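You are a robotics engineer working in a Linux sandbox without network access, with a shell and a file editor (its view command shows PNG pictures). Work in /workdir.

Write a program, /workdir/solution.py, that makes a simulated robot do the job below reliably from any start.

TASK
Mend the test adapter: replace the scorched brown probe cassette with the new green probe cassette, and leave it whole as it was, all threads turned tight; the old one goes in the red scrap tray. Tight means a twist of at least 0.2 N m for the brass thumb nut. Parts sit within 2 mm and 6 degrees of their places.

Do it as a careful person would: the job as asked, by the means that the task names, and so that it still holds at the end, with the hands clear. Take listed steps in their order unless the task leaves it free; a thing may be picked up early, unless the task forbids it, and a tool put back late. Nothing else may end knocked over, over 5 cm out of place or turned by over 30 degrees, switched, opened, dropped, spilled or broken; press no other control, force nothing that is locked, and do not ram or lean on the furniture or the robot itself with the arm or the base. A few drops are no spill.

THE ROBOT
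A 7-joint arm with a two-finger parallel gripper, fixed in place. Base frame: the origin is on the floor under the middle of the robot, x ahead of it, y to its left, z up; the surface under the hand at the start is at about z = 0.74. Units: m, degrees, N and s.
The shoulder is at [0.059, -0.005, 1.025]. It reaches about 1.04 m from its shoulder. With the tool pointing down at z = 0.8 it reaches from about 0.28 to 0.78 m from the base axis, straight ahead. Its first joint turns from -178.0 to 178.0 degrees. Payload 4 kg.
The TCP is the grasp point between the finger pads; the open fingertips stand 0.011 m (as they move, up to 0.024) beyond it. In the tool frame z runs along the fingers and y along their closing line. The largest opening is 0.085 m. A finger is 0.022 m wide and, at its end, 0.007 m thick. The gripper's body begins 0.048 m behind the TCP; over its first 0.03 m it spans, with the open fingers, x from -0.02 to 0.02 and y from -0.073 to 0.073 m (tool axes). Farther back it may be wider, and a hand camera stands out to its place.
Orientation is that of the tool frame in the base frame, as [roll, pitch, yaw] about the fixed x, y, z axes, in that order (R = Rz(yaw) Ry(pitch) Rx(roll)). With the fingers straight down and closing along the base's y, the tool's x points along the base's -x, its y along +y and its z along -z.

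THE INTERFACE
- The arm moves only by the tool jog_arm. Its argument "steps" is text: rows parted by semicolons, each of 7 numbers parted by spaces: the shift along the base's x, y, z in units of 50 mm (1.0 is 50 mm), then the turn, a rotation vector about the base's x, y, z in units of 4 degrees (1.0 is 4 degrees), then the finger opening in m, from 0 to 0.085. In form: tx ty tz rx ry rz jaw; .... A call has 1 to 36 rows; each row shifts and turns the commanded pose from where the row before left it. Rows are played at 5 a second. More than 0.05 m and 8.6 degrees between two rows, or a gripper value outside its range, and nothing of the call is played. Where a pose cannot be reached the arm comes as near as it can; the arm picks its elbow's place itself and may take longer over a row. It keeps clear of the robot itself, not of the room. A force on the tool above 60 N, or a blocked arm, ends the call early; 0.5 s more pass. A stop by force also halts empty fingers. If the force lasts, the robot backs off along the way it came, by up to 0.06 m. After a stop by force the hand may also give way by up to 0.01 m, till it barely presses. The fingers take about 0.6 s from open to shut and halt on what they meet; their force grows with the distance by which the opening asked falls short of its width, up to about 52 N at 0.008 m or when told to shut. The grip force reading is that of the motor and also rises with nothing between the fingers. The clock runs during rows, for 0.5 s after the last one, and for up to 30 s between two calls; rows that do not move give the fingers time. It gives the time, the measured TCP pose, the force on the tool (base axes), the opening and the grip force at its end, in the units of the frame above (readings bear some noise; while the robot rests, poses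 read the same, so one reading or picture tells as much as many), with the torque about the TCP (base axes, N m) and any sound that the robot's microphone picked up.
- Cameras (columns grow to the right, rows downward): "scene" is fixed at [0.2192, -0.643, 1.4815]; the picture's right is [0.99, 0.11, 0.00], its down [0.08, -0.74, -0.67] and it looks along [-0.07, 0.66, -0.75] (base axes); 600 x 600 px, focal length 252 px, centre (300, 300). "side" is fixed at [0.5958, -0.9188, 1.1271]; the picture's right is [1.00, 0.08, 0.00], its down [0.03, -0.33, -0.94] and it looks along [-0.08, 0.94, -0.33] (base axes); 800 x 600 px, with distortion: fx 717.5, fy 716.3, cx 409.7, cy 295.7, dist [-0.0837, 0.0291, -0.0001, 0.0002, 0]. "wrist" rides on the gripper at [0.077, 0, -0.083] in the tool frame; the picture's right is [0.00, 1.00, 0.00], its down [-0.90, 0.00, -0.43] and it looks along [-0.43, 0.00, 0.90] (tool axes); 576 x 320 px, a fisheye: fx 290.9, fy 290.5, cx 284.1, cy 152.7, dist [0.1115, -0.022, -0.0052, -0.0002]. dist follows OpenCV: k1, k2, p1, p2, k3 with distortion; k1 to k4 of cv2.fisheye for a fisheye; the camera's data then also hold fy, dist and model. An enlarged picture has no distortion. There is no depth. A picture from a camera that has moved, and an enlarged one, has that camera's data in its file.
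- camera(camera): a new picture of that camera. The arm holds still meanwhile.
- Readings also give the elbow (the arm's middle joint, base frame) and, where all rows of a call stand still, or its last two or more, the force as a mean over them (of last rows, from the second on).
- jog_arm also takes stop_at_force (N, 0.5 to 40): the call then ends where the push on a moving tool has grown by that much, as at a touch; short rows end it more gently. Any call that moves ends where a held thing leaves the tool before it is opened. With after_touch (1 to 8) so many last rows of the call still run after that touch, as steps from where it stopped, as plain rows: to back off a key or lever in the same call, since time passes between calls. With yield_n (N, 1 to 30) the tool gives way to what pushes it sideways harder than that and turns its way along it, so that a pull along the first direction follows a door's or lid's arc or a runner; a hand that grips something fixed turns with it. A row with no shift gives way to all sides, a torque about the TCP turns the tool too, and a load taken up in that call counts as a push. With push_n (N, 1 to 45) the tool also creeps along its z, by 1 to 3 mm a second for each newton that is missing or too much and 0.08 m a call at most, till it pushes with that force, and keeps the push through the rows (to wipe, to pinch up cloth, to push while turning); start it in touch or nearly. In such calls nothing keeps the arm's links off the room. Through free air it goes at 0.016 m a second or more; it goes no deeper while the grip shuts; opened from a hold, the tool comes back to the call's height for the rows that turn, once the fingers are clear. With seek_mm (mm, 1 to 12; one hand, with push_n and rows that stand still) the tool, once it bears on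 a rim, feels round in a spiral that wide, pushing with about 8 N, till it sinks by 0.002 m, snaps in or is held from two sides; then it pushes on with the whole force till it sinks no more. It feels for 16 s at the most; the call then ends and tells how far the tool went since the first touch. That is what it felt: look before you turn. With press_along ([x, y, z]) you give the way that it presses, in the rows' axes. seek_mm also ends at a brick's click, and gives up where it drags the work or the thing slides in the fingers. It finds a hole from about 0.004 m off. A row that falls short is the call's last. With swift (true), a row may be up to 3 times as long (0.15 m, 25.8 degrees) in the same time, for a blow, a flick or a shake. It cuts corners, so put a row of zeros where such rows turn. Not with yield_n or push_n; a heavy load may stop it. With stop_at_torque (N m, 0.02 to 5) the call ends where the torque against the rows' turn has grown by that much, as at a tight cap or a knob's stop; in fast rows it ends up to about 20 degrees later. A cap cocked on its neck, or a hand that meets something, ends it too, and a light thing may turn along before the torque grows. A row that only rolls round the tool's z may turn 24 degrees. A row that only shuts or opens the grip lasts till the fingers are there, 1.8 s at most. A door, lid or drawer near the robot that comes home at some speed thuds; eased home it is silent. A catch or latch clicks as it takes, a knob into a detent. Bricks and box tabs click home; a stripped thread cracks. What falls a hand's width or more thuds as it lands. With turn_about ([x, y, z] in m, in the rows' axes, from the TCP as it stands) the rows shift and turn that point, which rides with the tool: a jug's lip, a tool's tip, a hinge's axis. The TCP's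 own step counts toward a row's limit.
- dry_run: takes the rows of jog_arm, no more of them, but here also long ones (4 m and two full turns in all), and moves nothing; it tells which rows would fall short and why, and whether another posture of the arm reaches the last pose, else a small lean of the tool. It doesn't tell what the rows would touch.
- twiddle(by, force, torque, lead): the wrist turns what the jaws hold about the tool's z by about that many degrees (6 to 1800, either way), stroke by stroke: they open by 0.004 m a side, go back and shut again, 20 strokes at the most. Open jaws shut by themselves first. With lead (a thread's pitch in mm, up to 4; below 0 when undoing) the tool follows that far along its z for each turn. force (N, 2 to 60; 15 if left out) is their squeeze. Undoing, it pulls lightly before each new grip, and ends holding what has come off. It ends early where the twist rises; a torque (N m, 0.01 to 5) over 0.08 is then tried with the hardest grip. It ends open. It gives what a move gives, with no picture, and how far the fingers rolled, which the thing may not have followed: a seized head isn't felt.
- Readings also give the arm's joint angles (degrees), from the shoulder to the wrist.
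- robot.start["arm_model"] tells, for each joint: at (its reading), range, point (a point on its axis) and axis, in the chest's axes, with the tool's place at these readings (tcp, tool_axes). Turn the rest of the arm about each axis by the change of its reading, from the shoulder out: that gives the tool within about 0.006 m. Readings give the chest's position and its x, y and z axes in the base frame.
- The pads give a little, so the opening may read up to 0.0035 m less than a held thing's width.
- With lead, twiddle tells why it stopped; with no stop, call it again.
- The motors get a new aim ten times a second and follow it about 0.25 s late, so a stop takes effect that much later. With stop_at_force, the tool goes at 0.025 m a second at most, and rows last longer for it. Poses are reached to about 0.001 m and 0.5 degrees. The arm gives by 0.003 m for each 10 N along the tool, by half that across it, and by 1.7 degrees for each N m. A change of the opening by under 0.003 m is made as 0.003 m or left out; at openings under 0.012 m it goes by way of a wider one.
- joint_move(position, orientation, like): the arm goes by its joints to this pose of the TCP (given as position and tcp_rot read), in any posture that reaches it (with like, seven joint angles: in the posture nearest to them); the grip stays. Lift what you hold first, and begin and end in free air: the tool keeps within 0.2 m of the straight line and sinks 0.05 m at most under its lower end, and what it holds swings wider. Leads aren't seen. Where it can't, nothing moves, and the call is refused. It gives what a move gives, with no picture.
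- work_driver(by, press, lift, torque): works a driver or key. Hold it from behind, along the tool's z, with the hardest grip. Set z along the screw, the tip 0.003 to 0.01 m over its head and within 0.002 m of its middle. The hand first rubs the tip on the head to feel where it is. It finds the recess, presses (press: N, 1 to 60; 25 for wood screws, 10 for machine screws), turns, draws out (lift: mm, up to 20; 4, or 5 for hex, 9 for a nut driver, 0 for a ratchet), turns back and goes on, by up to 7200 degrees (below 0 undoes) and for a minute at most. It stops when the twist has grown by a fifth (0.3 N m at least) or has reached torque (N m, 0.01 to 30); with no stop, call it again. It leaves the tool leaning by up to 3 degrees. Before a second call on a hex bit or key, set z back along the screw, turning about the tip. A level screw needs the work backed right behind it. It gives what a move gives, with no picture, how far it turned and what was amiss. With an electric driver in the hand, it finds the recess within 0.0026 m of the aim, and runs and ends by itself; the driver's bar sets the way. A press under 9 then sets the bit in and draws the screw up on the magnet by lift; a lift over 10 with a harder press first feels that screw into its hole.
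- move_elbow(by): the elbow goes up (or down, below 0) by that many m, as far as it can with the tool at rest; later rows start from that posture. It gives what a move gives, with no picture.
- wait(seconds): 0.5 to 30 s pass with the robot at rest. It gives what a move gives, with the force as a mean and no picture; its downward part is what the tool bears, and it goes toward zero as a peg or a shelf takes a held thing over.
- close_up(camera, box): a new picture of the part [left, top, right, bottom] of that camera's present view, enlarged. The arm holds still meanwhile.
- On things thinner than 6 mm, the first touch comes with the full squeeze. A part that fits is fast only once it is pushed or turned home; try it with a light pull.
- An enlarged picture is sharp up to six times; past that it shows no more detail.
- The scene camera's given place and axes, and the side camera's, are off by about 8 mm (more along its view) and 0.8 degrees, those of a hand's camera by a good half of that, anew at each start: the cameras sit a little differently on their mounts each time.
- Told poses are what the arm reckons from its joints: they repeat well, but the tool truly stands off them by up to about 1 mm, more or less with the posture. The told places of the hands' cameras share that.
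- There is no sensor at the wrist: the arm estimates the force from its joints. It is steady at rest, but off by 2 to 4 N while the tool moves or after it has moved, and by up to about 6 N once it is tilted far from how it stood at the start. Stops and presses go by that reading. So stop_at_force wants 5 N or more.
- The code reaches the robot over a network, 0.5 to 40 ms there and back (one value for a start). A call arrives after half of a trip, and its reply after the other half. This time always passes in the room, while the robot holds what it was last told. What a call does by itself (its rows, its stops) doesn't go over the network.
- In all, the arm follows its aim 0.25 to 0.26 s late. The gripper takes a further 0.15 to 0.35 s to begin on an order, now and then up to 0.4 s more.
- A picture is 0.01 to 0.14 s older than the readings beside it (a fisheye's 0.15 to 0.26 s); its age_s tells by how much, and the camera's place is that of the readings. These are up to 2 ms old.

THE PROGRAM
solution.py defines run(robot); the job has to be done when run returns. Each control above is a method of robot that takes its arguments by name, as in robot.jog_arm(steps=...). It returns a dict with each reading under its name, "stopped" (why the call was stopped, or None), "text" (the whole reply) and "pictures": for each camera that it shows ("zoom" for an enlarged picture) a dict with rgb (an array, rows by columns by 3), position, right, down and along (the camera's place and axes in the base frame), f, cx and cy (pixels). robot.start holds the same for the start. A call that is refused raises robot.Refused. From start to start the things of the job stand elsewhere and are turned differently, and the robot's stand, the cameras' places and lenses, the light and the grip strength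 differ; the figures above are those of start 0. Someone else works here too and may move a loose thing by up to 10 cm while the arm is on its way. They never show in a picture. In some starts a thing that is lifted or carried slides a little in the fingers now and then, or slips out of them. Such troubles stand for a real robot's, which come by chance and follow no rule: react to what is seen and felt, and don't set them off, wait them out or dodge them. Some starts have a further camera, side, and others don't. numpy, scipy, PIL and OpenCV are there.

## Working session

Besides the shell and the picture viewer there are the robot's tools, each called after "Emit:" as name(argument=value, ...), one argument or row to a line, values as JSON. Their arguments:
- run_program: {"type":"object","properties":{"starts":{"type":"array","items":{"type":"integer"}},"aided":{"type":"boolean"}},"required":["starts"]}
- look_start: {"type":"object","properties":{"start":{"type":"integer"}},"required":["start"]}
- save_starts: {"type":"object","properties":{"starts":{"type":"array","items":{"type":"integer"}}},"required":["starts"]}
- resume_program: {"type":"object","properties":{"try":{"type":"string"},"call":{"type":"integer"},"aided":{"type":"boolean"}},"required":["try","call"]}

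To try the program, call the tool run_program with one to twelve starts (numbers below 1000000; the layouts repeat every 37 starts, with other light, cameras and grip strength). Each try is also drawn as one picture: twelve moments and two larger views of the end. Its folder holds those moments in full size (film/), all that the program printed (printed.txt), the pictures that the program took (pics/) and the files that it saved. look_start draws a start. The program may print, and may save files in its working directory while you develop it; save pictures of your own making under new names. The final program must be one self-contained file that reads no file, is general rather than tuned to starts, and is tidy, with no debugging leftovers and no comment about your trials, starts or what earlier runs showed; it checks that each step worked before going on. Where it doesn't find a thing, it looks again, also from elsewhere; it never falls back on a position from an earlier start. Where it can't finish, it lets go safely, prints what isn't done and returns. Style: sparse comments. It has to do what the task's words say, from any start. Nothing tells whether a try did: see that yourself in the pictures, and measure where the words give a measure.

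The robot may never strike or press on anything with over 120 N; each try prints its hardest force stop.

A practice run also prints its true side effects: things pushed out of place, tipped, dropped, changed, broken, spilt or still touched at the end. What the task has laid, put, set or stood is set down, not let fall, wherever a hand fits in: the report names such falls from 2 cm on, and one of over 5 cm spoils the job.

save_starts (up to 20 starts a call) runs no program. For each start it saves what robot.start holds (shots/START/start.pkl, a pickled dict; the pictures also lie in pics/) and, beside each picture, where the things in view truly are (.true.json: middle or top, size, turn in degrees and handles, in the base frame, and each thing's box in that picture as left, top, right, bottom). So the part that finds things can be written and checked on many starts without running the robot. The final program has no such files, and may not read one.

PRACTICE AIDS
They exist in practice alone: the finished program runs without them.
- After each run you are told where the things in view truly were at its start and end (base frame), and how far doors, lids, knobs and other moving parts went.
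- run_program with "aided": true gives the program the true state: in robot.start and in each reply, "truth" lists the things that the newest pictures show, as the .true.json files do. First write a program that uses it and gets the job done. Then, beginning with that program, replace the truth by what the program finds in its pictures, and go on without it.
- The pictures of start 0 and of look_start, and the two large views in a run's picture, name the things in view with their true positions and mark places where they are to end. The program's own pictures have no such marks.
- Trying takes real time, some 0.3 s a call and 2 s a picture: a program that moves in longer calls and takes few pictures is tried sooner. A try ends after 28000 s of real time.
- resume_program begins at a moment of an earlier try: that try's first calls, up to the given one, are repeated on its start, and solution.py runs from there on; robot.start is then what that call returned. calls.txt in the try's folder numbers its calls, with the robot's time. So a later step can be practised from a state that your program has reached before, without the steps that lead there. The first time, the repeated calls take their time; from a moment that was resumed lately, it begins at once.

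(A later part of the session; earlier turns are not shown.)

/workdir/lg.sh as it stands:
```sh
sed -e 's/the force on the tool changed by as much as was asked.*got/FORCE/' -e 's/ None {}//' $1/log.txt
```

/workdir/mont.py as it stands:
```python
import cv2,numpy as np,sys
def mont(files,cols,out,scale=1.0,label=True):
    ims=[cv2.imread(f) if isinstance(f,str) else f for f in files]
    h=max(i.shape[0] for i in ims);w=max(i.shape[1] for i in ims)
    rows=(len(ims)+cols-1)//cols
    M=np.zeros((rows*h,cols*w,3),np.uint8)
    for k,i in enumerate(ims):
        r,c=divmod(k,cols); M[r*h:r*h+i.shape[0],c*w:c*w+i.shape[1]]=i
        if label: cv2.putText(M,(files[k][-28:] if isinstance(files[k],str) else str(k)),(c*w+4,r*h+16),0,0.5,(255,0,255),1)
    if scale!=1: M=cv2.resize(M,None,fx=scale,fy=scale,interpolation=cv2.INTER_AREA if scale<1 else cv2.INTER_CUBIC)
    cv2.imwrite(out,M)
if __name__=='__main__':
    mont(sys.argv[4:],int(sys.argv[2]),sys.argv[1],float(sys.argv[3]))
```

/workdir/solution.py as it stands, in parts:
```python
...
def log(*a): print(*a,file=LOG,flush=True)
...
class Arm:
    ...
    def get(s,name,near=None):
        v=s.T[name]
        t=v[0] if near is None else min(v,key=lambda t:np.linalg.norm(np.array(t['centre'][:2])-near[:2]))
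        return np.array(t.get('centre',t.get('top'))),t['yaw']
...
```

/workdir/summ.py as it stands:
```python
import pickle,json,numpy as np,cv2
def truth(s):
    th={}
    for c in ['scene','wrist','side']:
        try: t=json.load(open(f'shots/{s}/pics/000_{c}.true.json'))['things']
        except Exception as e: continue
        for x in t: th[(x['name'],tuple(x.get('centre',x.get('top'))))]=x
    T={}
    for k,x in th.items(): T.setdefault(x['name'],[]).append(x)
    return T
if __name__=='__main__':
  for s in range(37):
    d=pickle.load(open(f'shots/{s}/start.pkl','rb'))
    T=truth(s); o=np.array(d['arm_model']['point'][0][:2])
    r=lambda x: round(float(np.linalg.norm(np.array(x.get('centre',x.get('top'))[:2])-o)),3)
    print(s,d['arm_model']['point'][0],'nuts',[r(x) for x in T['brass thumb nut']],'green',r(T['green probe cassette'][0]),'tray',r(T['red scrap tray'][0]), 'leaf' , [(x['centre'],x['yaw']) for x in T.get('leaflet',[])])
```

View /workdir/tmp/a.png

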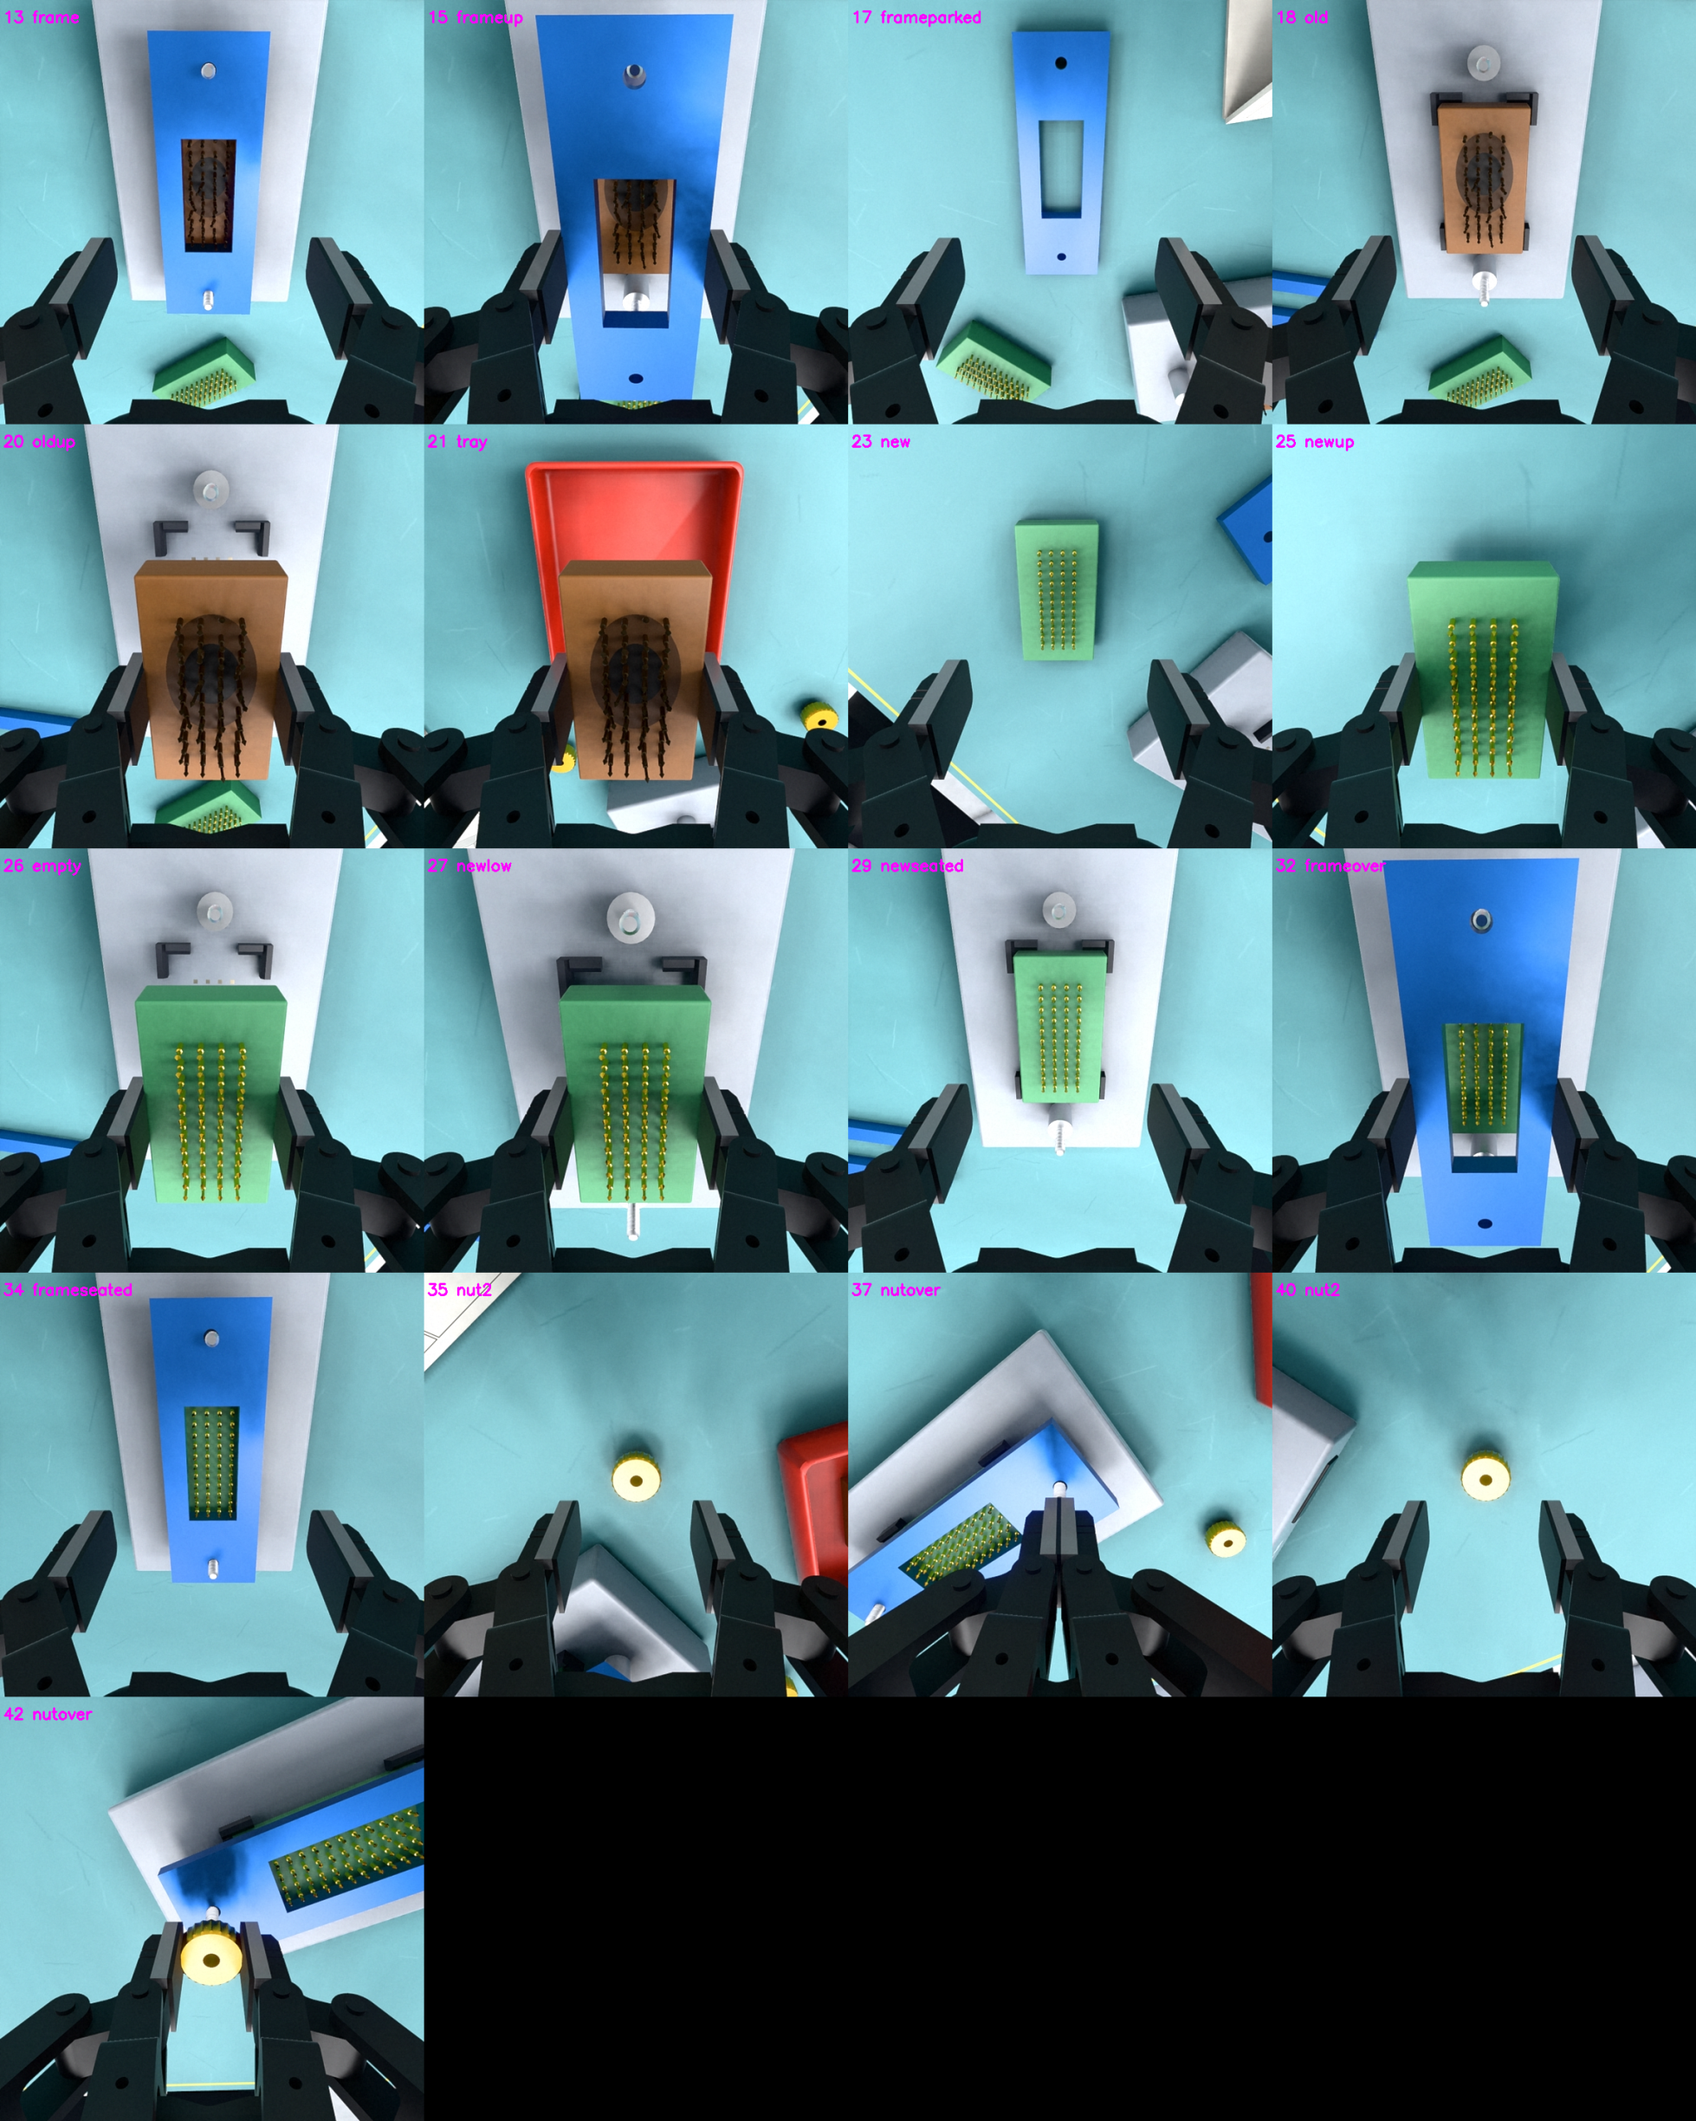

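```bash
cd /workdir; sh lg.sh runs/007_start32 | grep "TRUTH brass" | tail -2; cat > colstat.py <<'E'
import pickle,json,numpy as np,cv2
from summ import truth
def proj(pic,P):
    q=(np.atleast_2d(P)-pic['position'])@np.array([pic['right'],pic['down'],pic['along']]).T
    x=q[:,:2]/q[:,2:]; r=np.linalg.norm(x,axis=1,keepdims=True); k=pic.get('dist')
    if pic.get('model')=='fisheye':
        t=np.arctan(r); x=x*t*(1+k[0]*t**2+k[1]*t**4+k[2]*t**6+k[3]*t**8)/r
    elif k is not None: x=x*(1+k[0]*r**2+k[1]*r**4+k[4]*r**6)
    return x*[pic['f'],pic.get('fy',pic['f'])]+[pic['cx'],pic['cy']]
out={}
for cam in ['scene','wrist','side']:
  rows={}
  for s in range(37):
    d=pickle.load(open(f'shots/{s}/start.pkl','rb')); pic=d['pictures'][cam]; im=pic['rgb']
    hsv=cv2.cvtColor(im,cv2.COLOR_RGB2HSV_FULL).astype(float); h=hsv[...,0]*360/256
    m=(h>165)&(h<205)&(hsv[...,1]>70)&(hsv[...,2]>50)
    tb=np.median(im[m],0)
    rows.setdefault('table',[]).append(tb)
    T=json.load(open(f'shots/{s}/pics/000_{cam}.true.json'))['things']
    for t in T:
        if 'box' not in t: continue
        l,tp,r,b=t['box']; c=im[max(tp,0):b,max(l,0):r].reshape(-1,3).astype(float); hh=h[max(tp,0):b,max(l,0):r].ravel(); ss=hsv[max(tp,0):b,max(l,0):r,1].ravel()
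        n=t['name'].split()[0]
        sel={'green':(hh>100)&(hh<165)&(ss>70),'blue':(hh>205)&(hh<240)&(ss>140),'brass':(hh>35)&(hh<75)&(ss>100),'red':((hh<20)|(hh>340))&(ss>100),'grey':(ss<90)&(c.max(1)>80)&(hh>200),'scorched':(hh>10)&(hh<40)&(ss>100)&(c.max(1)>40)}.get(n)
        if sel is not None and sel.sum()>10: rows.setdefault(n,[]).append(np.r_[np.median(c[sel],0),tb])
  print(cam)
  for n,v in rows.items():
    v=np.array(v)+1; a=np.log(v[:,0]/v[:,1]); b=np.log(v[:,2]/v[:,1]); g=v[:,1]
    hh=cv2.cvtColor((v[None,:,:3]/256).astype(np.float32),cv2.COLOR_RGB2HSV)[0]
    f=lambda x:np.round(np.percentile(x,[0,50,100]),2)
    print('  ',n,len(v),'a',f(a),'b',f(b),'G',f(g),'hue',f((hh[:,0]+60)%360-60),'sat',f(hh[:,1]),*( ['rel b',f(b-np.log(v[:,5]/v[:,4]))] if n!='table' else []))
E
python3 colstat.py
```

```text
      TRUTH brass thumb nut [([0.595, 0.464, 0.833], -165.0, 9), ([0.378, 0.461, 0.748], 12.0, 0)]
      TRUTH brass thumb nut [([0.622, 0.444, 0.813], 107.0, 178), ([0.378, 0.461, 0.748], 12.0, 0)]
scene
   table 37 a [-0.69 -0.54 -0.41] b [0.   0.06 0.14] G [ 94. 129. 160.] hue [180.   188.14 194.59] sat [0.35 0.45 0.54]
   grey 37 a [-0.2 -0.1  0. ] b [0.04 0.09 0.16] G [ 83. 110. 135.] hue [204.71 211.3  240.  ] sat [0.04 0.17 0.28] rel b [0.01 0.03 0.07]
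   green 37 a [-1.03 -0.68 -0.47] b [-0.5  -0.37 -0.3 ] G [ 80. 110. 136.] hue [133.75 141.36 151.03] sat [0.38 0.49 0.64] rel b [-0.56 -0.44 -0.37]
   blue 37 a [-2.05 -1.65 -1.16] b [0.54 0.61 0.68] G [39. 59. 80.] hue [208.51 210.86 213.22] sat [0.83 0.9  0.94] rel b [0.5  0.55 0.6 ]
   brass 74 a [0.03 0.18 0.29] b [-1.85 -1.24 -0.81] G [ 66.   98.  152.5] hue [41.46 46.92 57.23] sat [0.62 0.76 0.88] rel b [-1.88 -1.29 -0.88]
   scorched 23 a [0.34 0.47 0.63] b [-1.1  -0.65 -0.23] G [24.  33.5 44. ] hue [16.74 26.09 32.31] sat [0.48 0.68 0.82] rel b [-1.12 -0.73 -0.32]
   red 21 a [1.31 1.46 1.71] b [-0.79 -0.42 -0.13] G [18. 31. 40.] hue [1.75 5.5  8.14] sat [0.78 0.85 0.91] rel b [-0.87 -0.49 -0.26]
wrist
   table 37 a [-0.68 -0.5  -0.39] b [0.   0.05 0.13] G [130. 151. 200.] hue [180.   186.67 193.85] sat [0.32 0.42 0.55]
   grey 37 a [-0.18 -0.07  0.02] b [0.02 0.07 0.15] G [110. 132. 169.] hue [204.  211.3 280. ] sat [0.02 0.14 0.28] rel b [-0.01  0.03  0.04]
   green 33 a [-1.04 -0.62 -0.36] b [-0.48 -0.4  -0.28] G [ 10. 116. 182.] hue [120.   139.25 150.  ] sat [0.3  0.46 0.65] rel b [-0.53 -0.45 -0.33]
   blue 36 a [-1.66 -1.39 -0.92] b [0.47 0.59 0.67] G [20.  72.5 96. ] hue [209.23 211.   212.61] sat [0.75 0.86 0.9 ] rel b [0.35 0.54 0.57]
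   brass 62 a [0.04 0.19 0.27] b [-2.24 -1.5  -0.66] G [100. 133. 173.] hue [41.61 46.95 56.55] sat [0.57 0.81 0.91] rel b [-2.25 -1.54 -0.68]
   scorched 36 a [0.33 0.46 0.56] b [-1.18 -0.88 -0.36] G [26.  38.5 61. ] hue [21.82 30.   33.68] sat [0.54 0.75 0.82] rel b [-1.26 -0.95 -0.41]
   red 21 a [1.16 1.3  1.41] b [-0.49 -0.28 -0.05] G [36. 45. 65.] hue [1.04 5.   6.67] sat [0.72 0.79 0.85] rel b [-0.51 -0.33 -0.17]
side
   table 37 a [-0.73 -0.55 -0.4 ] b [-0.03  0.06  0.17] G [109. 130. 151.] hue [175.5  187.37 196.43] sat [0.34 0.45 0.58]
   grey 37 a [-0.18 -0.1   0.02] b [0.02 0.08 0.19] G [ 92.5 112.  132. ] hue [-60.   210.   231.43] sat [0.02 0.17 0.29] rel b [0.01 0.03 0.06]
   green 37 a [-1.56 -0.95 -0.54] b [-0.55 -0.44 -0.3 ] G [ 70.   89.5 116. ] hue [126.98 144.19 155.62] sat [0.42 0.61 0.79] rel b [-0.61 -0.49 -0.37]
   blue 37 a [-1.81 -1.15 -0.6 ] b [0.48 0.59 0.68] G [45. 59. 83.] hue [210.32 212.62 215.42] sat [0.67 0.83 0.91] rel b [0.46 0.53 0.61]
   brass 74 a [0.07 0.17 0.26] b [-1.76 -1.33 -0.85] G [ 67.   91.5 130. ] hue [41.56 47.63 54.74] sat [0.63 0.78 0.85] rel b [-1.79 -1.4  -0.92]
   scorched 34 a [0.26 0.46 0.56] b [-1.64 -1.09 -0.21] G [28. 37. 51.] hue [20.   30.97 34.29] sat [0.41 0.78 0.88] rel b [-1.66 -1.13 -0.29]
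   red 21 a [1.25 1.55 1.78] b [-0.94 -0.41 -0.05] G [20. 25. 41.] hue [0.57 5.17 7.85] sat [0.76 0.86 0.92] rel b [-0.96 -0.49 -0.17]
```

```bash
cd /workdir; mkdir -p src; cat > src/1_head.py <<'E'
"""Replace the probe cassette of the test adapter."""
import itertools

import cv2
import numpy as np
from scipy import ndimage
from scipy.spatial.transform import Rotation

TABLE = 0.74
X, Y, Z = np.eye(3)

# Heights over the adapter's foot, and the studs' distance from its middle.
DECK, FRAME_SEAT, NUT_SEAT, STUD_TIP, STUD_X = 0.034, 0.054, 0.064, 0.075, 0.066


# ---------------------------------------------------------------- poses

def turn(vector):
    return Rotation.from_rotvec(vector, degrees=True).as_matrix()


def rotvec(R):
    return Rotation.from_matrix(R).as_rotvec(degrees=True)


def pose(p=(0, 0, 0), R=None):
    T = np.eye(4)
    T[:3, 3] = p
    if R is not None:
        T[:3, :3] = R
    return T


def apply(T, points):
    return np.asarray(points) @ T[:3, :3].T + T[:3, 3]


def shifted(T, by):
    return pose(T[:3, 3] + by, T[:3, :3])


def nudged(T, d):
    return pose(T[:3, 3] + d[:3], turn(d[3:6]) @ T[:3, :3])


def swung(T, vector, about):
    R = turn(vector)
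    return pose(about + R @ (T[:3, 3] - about), R @ T[:3, :3])


def inv(T):
    return np.linalg.inv(T)


def unit(v):
    return v / (np.linalg.norm(v, axis=-1, keepdims=True) + 1e-12)


def wrap(angle, period=360):
    return (angle + period / 2) % period - period / 2


def heading(angle):
    return turn(angle * Z) @ X


def yaw_of(T):
    return np.degrees(np.arctan2(T[1, 0], T[0, 0]))


def tilt_of(T):
    return np.degrees(np.arccos(np.clip(T[2, 2], -1, 1)))


def flat(p, yaw):
    return pose(p, turn(yaw * Z))


def at(p, z):
    return np.array([p[0], p[1], z])


def apart(A, B):
    return np.linalg.norm(A[:3, 3] - B[:3, 3])

E
cat > src/2_shapes.py <<'E'

# ---------------------------------------------------------------- shapes

class Shape:
    """Solids that hide and obstruct, edges to fit, and spots that show the colour."""

    def __init__(self, colour=None, size=None):
        self.colour, self.size = colour, size
        self.solids, self.edges, self.spots = [], np.zeros((0, 10)), np.zeros((0, 3))

    def edge(self, points, tangents, outward=(0, 0, 0), radius=0.0):
        n = len(points)
        rows = np.c_[points, np.broadcast_to(tangents, (n, 3)), np.tile(outward, (n, 1)), np.full(n, radius)]
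        self.edges = np.r_[self.edges, rows]

    def line(self, a, b, outward=(0, 0, 0), radius=0.0, step=0.003):
        a, b = np.array(a), np.array(b)
        n = max(2, round(np.linalg.norm(b - a) / step))
        self.edge(a + np.outer((np.arange(n) + 0.5) / n, b - a), unit(b - a), outward, radius)

    def ring(self, x, z, radius, n):
        a = np.arange(n) * 2 * np.pi / n
        self.edge(np.c_[x + radius * np.cos(a), radius * np.sin(a), np.full(n, z)],
                  np.c_[-np.sin(a), np.cos(a), np.zeros(n)])

    def block(self, lo, hi, fillet=0.0):
        lo, hi = np.minimum(lo, hi), np.maximum(lo, hi)
        self.solids.append((False, (lo + hi) / 2, (hi - lo) / 2, 0.0003 + 0.35 * fillet))

    def outline(self, lo, hi, fillet=0.0, step=0.003):
        lo, hi = np.minimum(lo, hi), np.maximum(lo, hi)
        middle, half = (lo + hi) / 2, (hi - lo) / 2 - fillet
        for a, b, c in ((X, Y, Z), (Y, Z, X), (Z, X, Y)):
            for s, t in itertools.product((-1, 1), repeat=2):
                side = s * b + t * c
                self.line(middle + half * (side - a), middle + half * (side + a), unit(side), fillet, step)

    def box(self, lo, hi, fillet=0.0, step=0.003):
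        self.block(lo, hi, fillet)
        self.outline(lo, hi, fillet, step)

    def post(self, x, z0, z1, radius):
        self.solids.append((True, np.array([x, 0, (z0 + z1) / 2]), np.array([radius, radius, (z1 - z0) / 2]), 0.0003))
        self.line((x, 0, z0), (x, 0, z1), radius=radius, step=0.002)
        self.line((x, 0, z1), (x, 0, z0), radius=radius, step=0.002)

    def paint(self, xs, ys, zs):
        self.spots = np.r_[self.spots, list(itertools.product(xs, ys, zs))]

    def hides(self, T, eye, points):
        local = inv(T)
        start = apply(local, eye)
        ray = apply(local, points) - start + 1e-12
        hidden = np.zeros(len(points), bool)
        for is_round, middle, half, slack in self.solids:
            o, h = start - middle, half - slack
            ends = np.array([(-h - o) / ray, (h - o) / ray])
            enter, leave = ends.min(0).max(1), ends.max(0).min(1)
            if is_round:
                a, b = (ray[:, :2] ** 2).sum(1), ray[:, :2] @ o[:2]
                root = np.sqrt(np.maximum(b * b - a * (o[:2] @ o[:2] - h[0] ** 2), 0))
                enter, leave = np.maximum(enter, (-b - root) / a), np.minimum(leave, (-b + root) / a)
            hidden |= (enter < leave) & (enter < 1) & (leave > 0)
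        return hidden

    def distance(self, T, points):
        local = apply(inv(T), points)
        nearest = np.full(len(local), np.inf)
        for is_round, middle, half, _ in self.solids:
            out = np.abs(local - middle) - half
            if is_round:
                out = np.c_[np.hypot(*(local - middle).T[:2]) - half[0], out[:, 2]]
            nearest = np.minimum(nearest, np.linalg.norm(np.maximum(out, 0), axis=1) + np.minimum(out.max(1), 0))
        return nearest


def frame_shape(wx=0.033, wy=0.014, hole=0.0035):
    s = Shape('blue', (0.164, 0.054, 0.010))
    s.outline((-0.082, -0.027, 0), (0.082, 0.027, 0.010))
    s.outline((-wx, -wy, 0), (wx, wy, 0.010))
    for k in (-1, 1):
        s.block((-0.082, k * wy, 0), (0.082, k * 0.027, 0.010))
        s.block((k * wx, -0.027, 0), (k * 0.082, 0.027, 0.010))
        s.ring(k * STUD_X, 0.010, hole, 12)
    s.paint(np.linspace(-0.076, 0.076, 14), (-0.021, 0.021), (0.010,))
    s.paint((-0.045, 0.045), (-0.008, 0, 0.008), (0.010,))
    return s


def cassette_shape(colour, fillet=0.0008):
    s = Shape(colour, (0.090, 0.048, 0.020))
    s.box((-0.045, -0.024, 0), (0.045, 0.024, 0.020), fillet, 0.0025)
    s.block((-0.029, -0.011, 0.019), (0.029, 0.011, 0.031))
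    s.paint(np.linspace(-0.040, 0.040, 9), (-0.020, 0.020), (0.020,))
    s.paint((-0.040, 0.040), (-0.01, 0, 0.01), (0.020,))
    return s


def nut_shape(head=0.0123, face=0.0115, collar=0.007, bore=0.003, chamfer=0.001):
    s = Shape('brass', (0.025, 0.025, 0.016))
    s.post(0, 0.006 + chamfer, 0.016 - chamfer, head)
    s.post(0, 0, 0.007, collar)
    s.solids.append((True, np.array([0, 0, 0.011]), np.array([face, face, 0.005]), 0.0002))
    for z, radius, n in ((0.016, face, 36), (0.006, face, 36), (0.016, bore, 20), (0, bore, 20), (0, collar, 28)):
        s.ring(0, z, radius, n)
    s.paint((-0.006, 0, 0.006), (-0.006, 0.006), (0.006, 0.016))
    s.paint((-0.005, 0.005), (0,), (0,))
    s.paint((-0.0123, 0.0123), (0,), (0.009, 0.013))
    s.paint((0,), (-0.0123, 0.0123), (0.009, 0.013))
    return s


def adapter_shape(hx=0.100, hy=0.060, fillet=0.002, bx=0.0495, by=0.0285, lx=0.033, ly=0.012, wall=0.004, bh=0.008, spacer=0.0075):
    s = Shape('grey', (0.200, 0.120, DECK))
    s.box((-hx, -hy, 0), (hx, hy, DECK), fillet, 0.005)
    for i in (-1, 1):
        s.post(i * STUD_X, DECK, FRAME_SEAT, spacer)
        s.ring(i * STUD_X, FRAME_SEAT, spacer, 20)
        s.post(i * STUD_X, FRAME_SEAT, STUD_TIP - 0.002, 0.003)
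        for j in (-1, 1):
            corner = (i * bx, j * by, DECK + bh)
            s.block((i * lx, j * (by - wall), DECK), corner)
            s.block((i * (bx - wall), j * ly, DECK), corner)
            for z in (DECK, DECK + bh):
                s.line((i * lx, j * by, z), (i * bx, j * by, z), step=0.0015)
                s.line((i * bx, j * ly, z), (i * bx, j * by, z), step=0.0015)
            for x, y in ((lx, by), (bx, by), (bx, ly)):
                s.line((i * x, j * y, DECK), (i * x, j * y, DECK + bh), step=0.002)
    s.paint(np.linspace(-0.09, 0.09, 10), (-0.052, -0.04, 0.04, 0.052), (DECK,))
    return s


def tray_shape():
    s = Shape('red', (0.150, 0.110, 0.030))
    s.block((-0.075, -0.055, 0), (0.075, 0.055, 0.004))
    for k in (-1, 1):
        s.block((-0.075, k * 0.051, 0), (0.075, k * 0.055, 0.030))
        s.block((k * 0.071, -0.055, 0), (k * 0.075, 0.055, 0.030))
        for z in (0, 0.030):
            s.line((-0.068, k * 0.055, z), (0.068, k * 0.055, z), step=0.004)
            s.line((k * 0.075, -0.048, z), (k * 0.075, 0.048, z), step=0.004)
    s.paint(np.linspace(-0.06, 0.06, 7), np.linspace(-0.04, 0.04, 5), (0.004,))
    return s


def fingertip(opening):
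    """How far the fingertips stand beyond the TCP; they swing on links."""
    return 0.0105 + np.sqrt(0.05715 ** 2 - (opening / 2 - 0.0049) ** 2) - 0.043


def hand_shape(opening, margin=0.0):
    s, y, tip, m = Shape(), opening / 2, fingertip(opening), margin
    for k in (-1, 1):
        s.block((-0.011 - m, k * (y - m), tip - 0.040), (0.011 + m, k * (y + 0.007 + m), tip + m))
        s.block((-0.011 - m, k * y, tip - 0.045), (0.011 + m, k * (y + 0.014 + m), tip - 0.012))
        s.block((-0.019 - m, k * (y + 0.001), tip - 0.070), (0.019 + m, k * (y + 0.031 + m), tip - 0.038))
    s.block((-0.020, -y - 0.031, -0.100), (0.020, y + 0.031, -0.050))
    s.block((-0.038, -0.045, -0.200), (0.038, 0.045, -0.065))
    return s


SHAPES = {'adapter': adapter_shape(), 'frame': frame_shape(), 'old': cassette_shape('brown'),
          'new': cassette_shape('green'), 'nut1': nut_shape(), 'nut2': nut_shape(), 'tray': tray_shape()}
SEATS = {'old': pose(DECK * Z), 'new': pose(DECK * Z), 'frame': pose(FRAME_SEAT * Z),
         'nut1': pose((STUD_X, 0, NUT_SEAT)), 'nut2': pose((-STUD_X, 0, NUT_SEAT))}

E
cat > src/3_view.py <<'E'

# ---------------------------------------------------------------- pictures

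# Hue from, hue to, least saturation, most saturation, least brightness.
COLOURS = {'table': (166, 201, 0.16, 1, 0.15), 'blue': (204, 240, 0.33, 1, 0.12), 'green': (95, 162, 0.2, 1, 0.12),
           'brass': (38, 80, 0.12, 1, 0.25), 'brown': (13, 38, 0.3, 1, 0.1), 'red': (-20, 13, 0.45, 1, 0.2),
           'grey': (-60, 300, 0, 0.33, 0.25)}


class View:
    """A picture with its camera; mount corrects the camera's told place."""

    def __init__(self, picture, mount=np.zeros(6), hand=None):
        self.picture, self.mount, self.hand = picture, mount, hand
        u, _, vt = np.linalg.svd(np.array([picture[k] for k in ('right', 'down', 'along')], float).T)
        self.told = pose(picture['position'], u @ vt)
        self.focal = np.array([picture['f'], picture.get('fy', picture['f'])])
        self.centre = np.array([picture['cx'], picture['cy']])
        self.size = np.array(picture['rgb'].shape[1::-1])
        rgb = cv2.GaussianBlur(np.asarray(picture['rgb'], np.float32), (0, 0), 0.7)
        self.tones = np.log(rgb + 40)
        self.hsv = cv2.cvtColor(rgb / 255, cv2.COLOR_RGB2HSV)
        self.masks = {}

    @property
    def camera(self):
        return self.told @ nudged(np.eye(4), self.mount)

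    @property
    def eye(self):
        return self.camera[:3, 3]

    def spread(self, angle):
        """A ray's distance from the picture's centre, in focal lengths."""
        k = self.picture.get('dist')
        if self.picture.get('model') == 'fisheye':
            return angle * (1 + sum(c * angle ** (2 * i + 2) for i, c in enumerate(k[:4])))
        r = np.tan(angle)
        return r if k is None else r * (1 + k[0] * r ** 2 + k[1] * r ** 4)

    def project(self, points):
        q = apply(inv(self.camera), np.atleast_2d(points))
        angle = np.minimum(np.arctan2(np.hypot(q[:, 0], q[:, 1]), q[:, 2]), 1.35)
        return unit(q[:, :2]) * self.spread(angle)[:, None] * self.focal + self.centre

    def ground(self, pixels, z):
        xy = (np.atleast_2d(pixels) - self.centre) / self.focal
        angles = np.linspace(0, 1.3, 1000)
        angle = np.interp(np.hypot(*xy.T), self.spread(angles), angles)
        rays = np.c_[unit(xy) * np.sin(angle)[:, None], np.cos(angle)] @ self.camera[:3, :3].T
        return self.eye + rays * ((z - self.eye[2]) / np.minimum(rays[:, 2:], -0.02))

    def mask(self, colour):
        if colour not in self.masks:
            h0, h1, s0, s1, v0 = COLOURS[colour]
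            h, s, v = wrap(self.hsv[..., 0] - 120) + 120, self.hsv[..., 1], self.hsv[..., 2]
            self.masks[colour] = (h >= h0) & (h <= h1) & (s >= s0) & (s <= s1) & (v >= v0)
        return self.masks[colour]

    def sees(self, points, things=()):
        uv = self.project(points)
        seen = ((uv > 3) & (uv < self.size - 4)).all(1)
        for shape, T in [*things, *([self.hand] if self.hand else [])]:
            seen[seen] = ~shape.hides(T, self.eye, points[seen])
        return seen

    def shows(self, colour, points):
        u, v = np.clip(np.round(self.project(points)).astype(int), 0, self.size - 1).T
        return self.mask(colour)[v, u]


class Edges:
    """The visible edges of a shape, with the picture's contrast across each of them."""
    STEP = 0.5

    def __init__(self, view, shape, T, others, span):
        p, t, out, radius = np.split(shape.edges, [3, 6, 9], axis=1)
        ray = unit(p - apply(inv(T), view.eye))
        across = np.cross(t, ray)
        side = unit(across)
        facing = (side * out).sum(1, keepdims=True)
        rim = (np.abs(facing) > 0.707) | ~out.any(1, keepdims=True)
        p = p + radius * np.where(rim, np.where(facing < 0, -side, side), out)
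        keep = (rim | (radius < 0.001))[:, 0] & (np.linalg.norm(across, axis=1) > 0.25)
        keep[keep] = view.sees(apply(T, p[keep]), [(shape, T), *others])
        self.view, self.points, self.count = view, p[keep], int(keep.sum())
        if not self.count:
            return
        self.uv = view.project(apply(T, self.points))
        along = unit(view.project(apply(T, self.points + 1e-4 * t[keep])) - self.uv)
        self.normal = along[:, ::-1] * [1, -1]
        self.offsets = np.arange(-span - 1, span + 1.01, self.STEP)
        grid = self.uv[:, None] + self.offsets[:, None] * self.normal[:, None]
        profile = sum(cv2.remap(view.tones, (grid + k * along[:, None]).astype(np.float32), None, cv2.INTER_LINEAR,
                                borderMode=cv2.BORDER_REPLICATE) for k in (-1.5, 0, 1.5)) / 3
        self.contrast = np.linalg.norm(ndimage.gaussian_filter1d(profile, 1.3, axis=1, order=1), axis=2) / self.STEP

    def displacement(self, T):
        return ((self.view.project(apply(T, self.points)) - self.uv) * self.normal).sum(1)

    def peaks(self):
        c = self.contrast
        crest = (c[:, 1:-1] >= c[:, :-2]) & (c[:, 1:-1] > c[:, 2:])
        crest &= c[:, 1:-1] > 0.25 * ndimage.maximum_filter1d(c, 13, axis=1)[:, 1:-1]
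        return np.pad(crest * np.clip((c[:, 1:-1] - 0.012) / 0.04, 0, 1), ((0, 0), (1, 1)))

    def match(self, span):
        """The offset of the picture's edge from each modelled one, and its weight."""
        peaks, rows = self.peaks(), np.arange(self.count)
        merit = peaks * np.sqrt(self.contrast) * np.exp(-0.5 * (self.offsets / (0.6 * span)) ** 2)
        i = np.clip(merit.argmax(1), 1, len(self.offsets) - 2)
        a, b, c = (self.contrast[rows, i + k] for k in (-1, 0, 1))
        fine = np.clip(0.5 * (a - c) / np.minimum(a - 2 * b + c, -1e-9), -1, 1)
        return self.offsets[i] + fine * self.STEP, peaks[rows, i]


STEPS = np.array([1e-4] * 3 + [0.05] * 3)


def solve(residual, steps, slack, sofar, weight, scale):
    """One robust least-squares step; slack is how far each unknown is expected to stray."""
    r0 = residual(np.zeros(len(steps)))
    J = np.array([(residual(d) - r0) / d.sum() for d in np.diag(steps)]).T
    x = np.zeros(len(steps))
    for k in (2, 1.5, 1, 1):
        w = 0.5 * weight / (1 + ((r0 + J @ x) / (k * scale)) ** 2) ** 2
        x = np.linalg.solve(J.T @ (J * w[:, None]) + np.diag(slack ** -2.0), -J.T @ (w * r0) - sofar / slack ** 2)
    return x


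def slide(view, shape, T, others, reach, twist):
    """The level shift and turn that lays most modelled edges on edges of the picture."""
    per_m = view.focal[0] / np.linalg.norm(T[:3, 3] - view.eye)
    span = min(60, int(per_m * (1.4 * reach + np.radians(twist) * shape.size[0] / 2)) + 3)
    e = Edges(view, shape, T, others, span)
    if e.count < 10:
        return T
    grain = max(reach / 8, 1 / per_m)
    near = ndimage.gaussian_filter1d(e.peaks(), 1.2 * grain * per_m, axis=1)
    axes = [0, 1, 5]
    J = np.array([e.displacement(nudged(T, np.diag(STEPS)[i])) / STEPS[i] for i in axes])
    shifts = np.arange(-round(reach / grain), round(reach / grain) + 1) * grain
    turns = np.linspace(-twist, twist, 1 + 2 * int(np.ceil(np.radians(twist) * shape.size[0] / 2 / grain)))
    trials = np.array(np.meshgrid(shifts, shifts, turns)).reshape(3, -1).T
    index = np.clip(np.round((trials @ J - e.offsets[0]) / e.STEP).astype(int), 0, len(e.offsets) - 1)
    d = np.zeros(6)
    d[axes] = trials[near[np.arange(e.count), index].sum(1).argmax()]
    return nudged(T, d)


def fit(views, shape, T, others, slack, spans=(5, 4, 3, 2)):
    """Refines a pose on the pictures' edges."""
    sofar = np.zeros(6)
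    for span in spans:
        sets = [e for e in (Edges(v, shape, T, others, span) for v in views) if e.count]
        if not sets:
            break
        offset, weight = np.concatenate([e.match(span) for e in sets], axis=1)
        d = solve(lambda d: np.concatenate([e.displacement(nudged(T, d)) for e in sets]) - offset,
                  STEPS, slack, sofar, weight, 0.4 * span)
        T, sofar = nudged(T, d), sofar + d
    return T


def agreement(view, shape, T, others):
    """The shares of edges and of coloured spots that the picture bears out, and of edges in view."""
    e = Edges(view, shape, T, others, 2)
    spots = apply(T, shape.spots)
    spots = spots[view.sees(spots, [(shape, T), *others])]
    if e.count < 15 or len(spots) < 2:
        return 0.0, 0.0, 0.0
    offset, weight = e.match(2)
    return np.mean((np.abs(offset) < 1.3) & (weight > 0.2)), view.shows(shape.colour, spots).mean(), e.count

E
cat > dev.py <<'E'
import glob,pickle,cv2,numpy as np
src=''.join(open(f).read() for f in sorted(glob.glob('/workdir/src/*.py')))
exec(compile(src,'core','exec'))
from mont import mont
np.set_printoptions(precision=4,suppress=True,linewidth=200)
def draw(view,things,extra=(),scale=1):
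    im=view.picture['rgb'][:,:,::-1].copy()
    if scale!=1: im=cv2.resize(im,None,fx=scale,fy=scale,interpolation=cv2.INTER_CUBIC)
    for i,(sh,T) in enumerate(things):
        e=Edges(view,sh,T,[t for j,t in enumerate(things) if j!=i]+list(extra),2)
        if not e.count: continue
        o,w=e.match(2)
        for p,oo,ww in zip(e.uv,o,w):
            cv2.circle(im,tuple(np.round(((p+0.5)*scale-0.5)*16).astype(int)),16,(0,160,0) if abs(oo)<1.3 and ww>0.2 else (0,0,255),-1,cv2.LINE_AA,4)
    return im
NAMES={'grey test adapter':'adapter','green probe cassette':'new','blue clamping frame':'frame','scorched brown probe cassette':'old','red scrap tray':'tray'}
def tposes(truth):
    out={}
    for n,v in truth.items():
        v=[t for t in v if 'centre' in t]
        for k,t in enumerate(v):
            name=NAMES.get(n,'nut%d'%(k+1) if 'nut' in n else None)
            if name: out[name]=flat(at(t['centre'],t['foot_top_z'][0]),t['yaw'])
    if 'adapter' in out: out['adapter']=out['adapter']@pose((0,0.001,0))
    return out
E
cat > t1.py <<'E'
from dev import *
import sys,time
S=pickle.load(open(sys.argv[1]+'/shots.pkl','rb'))
V=[View(s['pic'],np.zeros(6),(hand_shape(s['w'],0.0015),pose(s['p'],s['R']))) for s in S]
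# calibrate on frame
def calibrate(views,T,show=True):
    mount=np.zeros(6); fr=SHAPES['frame']
    nuts=lambda T:[(SHAPES[n],T@inv(SEATS['frame'])@SEATS[n]) for n in('nut1','nut2')]
    own=[]
    for v in views:
        A=slide(v,fr,T,nuts(T),0.008,3); A=fit([v],fr,A,nuts(A),np.array([.01,.01,.01,1,1,5]),(8,6,4,3,2)); own.append(A)
        print(A[:3,3],rotvec(A[:3,:3]),agreement(v,fr,A,nuts(A)))
    sets=[Edges(v,fr,A,nuts(A),2) for v,A in zip(views,own)]
    off,w=np.concatenate([e.match(2) for e in sets],axis=1)
    sofar=np.zeros(12)
    for sc in (30,10,3,1,1):
        def res(d):
            for v in views: v.mount=mount+d[6:]
            return np.concatenate([e.displacement(nudged(T,d)) for e in sets])-off
        d=solve(res,np.r_[STEPS,STEPS],np.array([.02,.02,1e-5,.01,.01,10,.005,.005,.005,.6,.6,.6]),sofar,w,sc)
        T=nudged(T,d); mount=mount+d[6:]; sofar+=d
    r=res(np.zeros(12)); print('mount',mount,'T',T[:3,3],yaw_of(T),'rms',np.median(abs(r[w>.5])))
    return mount,T
P=tposes(S[2]['truth'])
t=time.time()
mount,T=calibrate(V[:3],P['frame']); print(time.time()-t)
for v in V: v.mount=mount
pickle.dump(mount,open(sys.argv[1]+'/mount.pkl','wb'))
ims=[]
for i in map(int,sys.argv[2:]):
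    P=tposes(S[i]['truth']); v=V[i]; th=[]
    for n,T in P.items():
        oth=[(SHAPES[m],P[m]) for m in P if m!=n]
        if Edges(v,SHAPES[n],T,oth,2).count<20: continue
        A=fit([v],SHAPES[n],T,oth,np.array([.01,.01,.0005,.2,.2,5])); P[n]=A
        print(i,S[i]['tag'],n,(A[:3,3]-T[:3,3])*1000,rotvec(A[:3,:3]@T[:3,:3].T),np.array(agreement(v,SHAPES[n],A,oth)))
    ims.append(draw(v,[(SHAPES[m],P[m]) for m in P],scale=1.6))
mont(ims,2,'tmp/a.png')
E
python3 t1.py runs/007_start0 1 18 26 42
```

```text
[ 0.513  -0.0896  0.7954] [  0.5659  -0.2985 -71.1757] (np.float64(0.6936619718309859), np.float64(0.9696969696969697), 284)
[ 0.513  -0.0816  0.7877] [ -0.5082   0.7719 -69.3192] (np.float64(0.7785016286644951), np.float64(0.7058823529411765), 307)
[ 0.511  -0.0791  0.7871] [  0.2019   0.6275 -68.732 ] (np.float64(0.7276422764227642), np.float64(1.0), 246)
mount [ 0.0016  0.0014 -0.005  -0.7322 -0.35   -0.1969] T [ 0.5113 -0.0808  0.794 ] -68.99477978602319 rms 0.8862625424371996
0.2948935031890869
1 cal adapter [ 1.1643  1.0402 -0.1445] [0.0064 0.0829 0.8889] [  0.764   1.    161.   ]
1 cal new [-0.1056 -0.6388  0.0131] [-0.0309 -0.0078 -1.816 ] [ 0.7727  1.     66.    ]
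1 cal frame [1.3442 1.2449 0.2185] [0.0051 0.068  0.9361] [  0.7439   0.7059 285.    ]
1 cal nut1 [0.9829 0.4938 0.0954] [0.0042 0.0121 0.9908] [ 0.8194  0.4    72.    ]
1 cal nut2 [2.1079 1.3711 0.1165] [-0.0065  0.0049 -0.0022] [ 0.625  0.7   64.   ]
18 old adapter [ 0.3158 -1.7629 -0.1942] [0.1854 0.0909 0.2497] [  0.5786   1.     280.    ]
18 old new [-1.5917  1.5264  0.0904] [ 0.0556 -0.0402 -0.3948] [  0.7481   1.     131.    ]
18 old old [ 0.1068 -0.945   0.0037] [0.1046 0.0485 0.1809] [  0.9922   1.     129.    ]
26 empty adapter [ 0.8854  1.3084 -0.2375] [ 0.0627  0.0536 -0.4795] [  0.6879   1.     141.    ]
26 empty new [ 1.0277 -0.7748  0.0641] [0.328  0.1179 0.075 ] [  0.9322   1.     118.    ]
42 nutover adapter [-0.369  -0.7701 -0.0799] [-0.0549 -0.0496 -0.3406] [  0.4444   1.     126.    ]
42 nutover new [ 1.4542 -1.0608 -0.0009] [0.     0.0001 0.6155] [0. 0. 0.]
42 nutover frame [0.7026 0.1328 0.0855] [-0.0113 -0.01    0.6759] [  0.4153   0.9474 183.    ]
42 nutover nut1 [3.4459 0.6872 0.3343] [-0.0012  0.0205 -0.0228] [ 0.931  0.875 58.   ]
```

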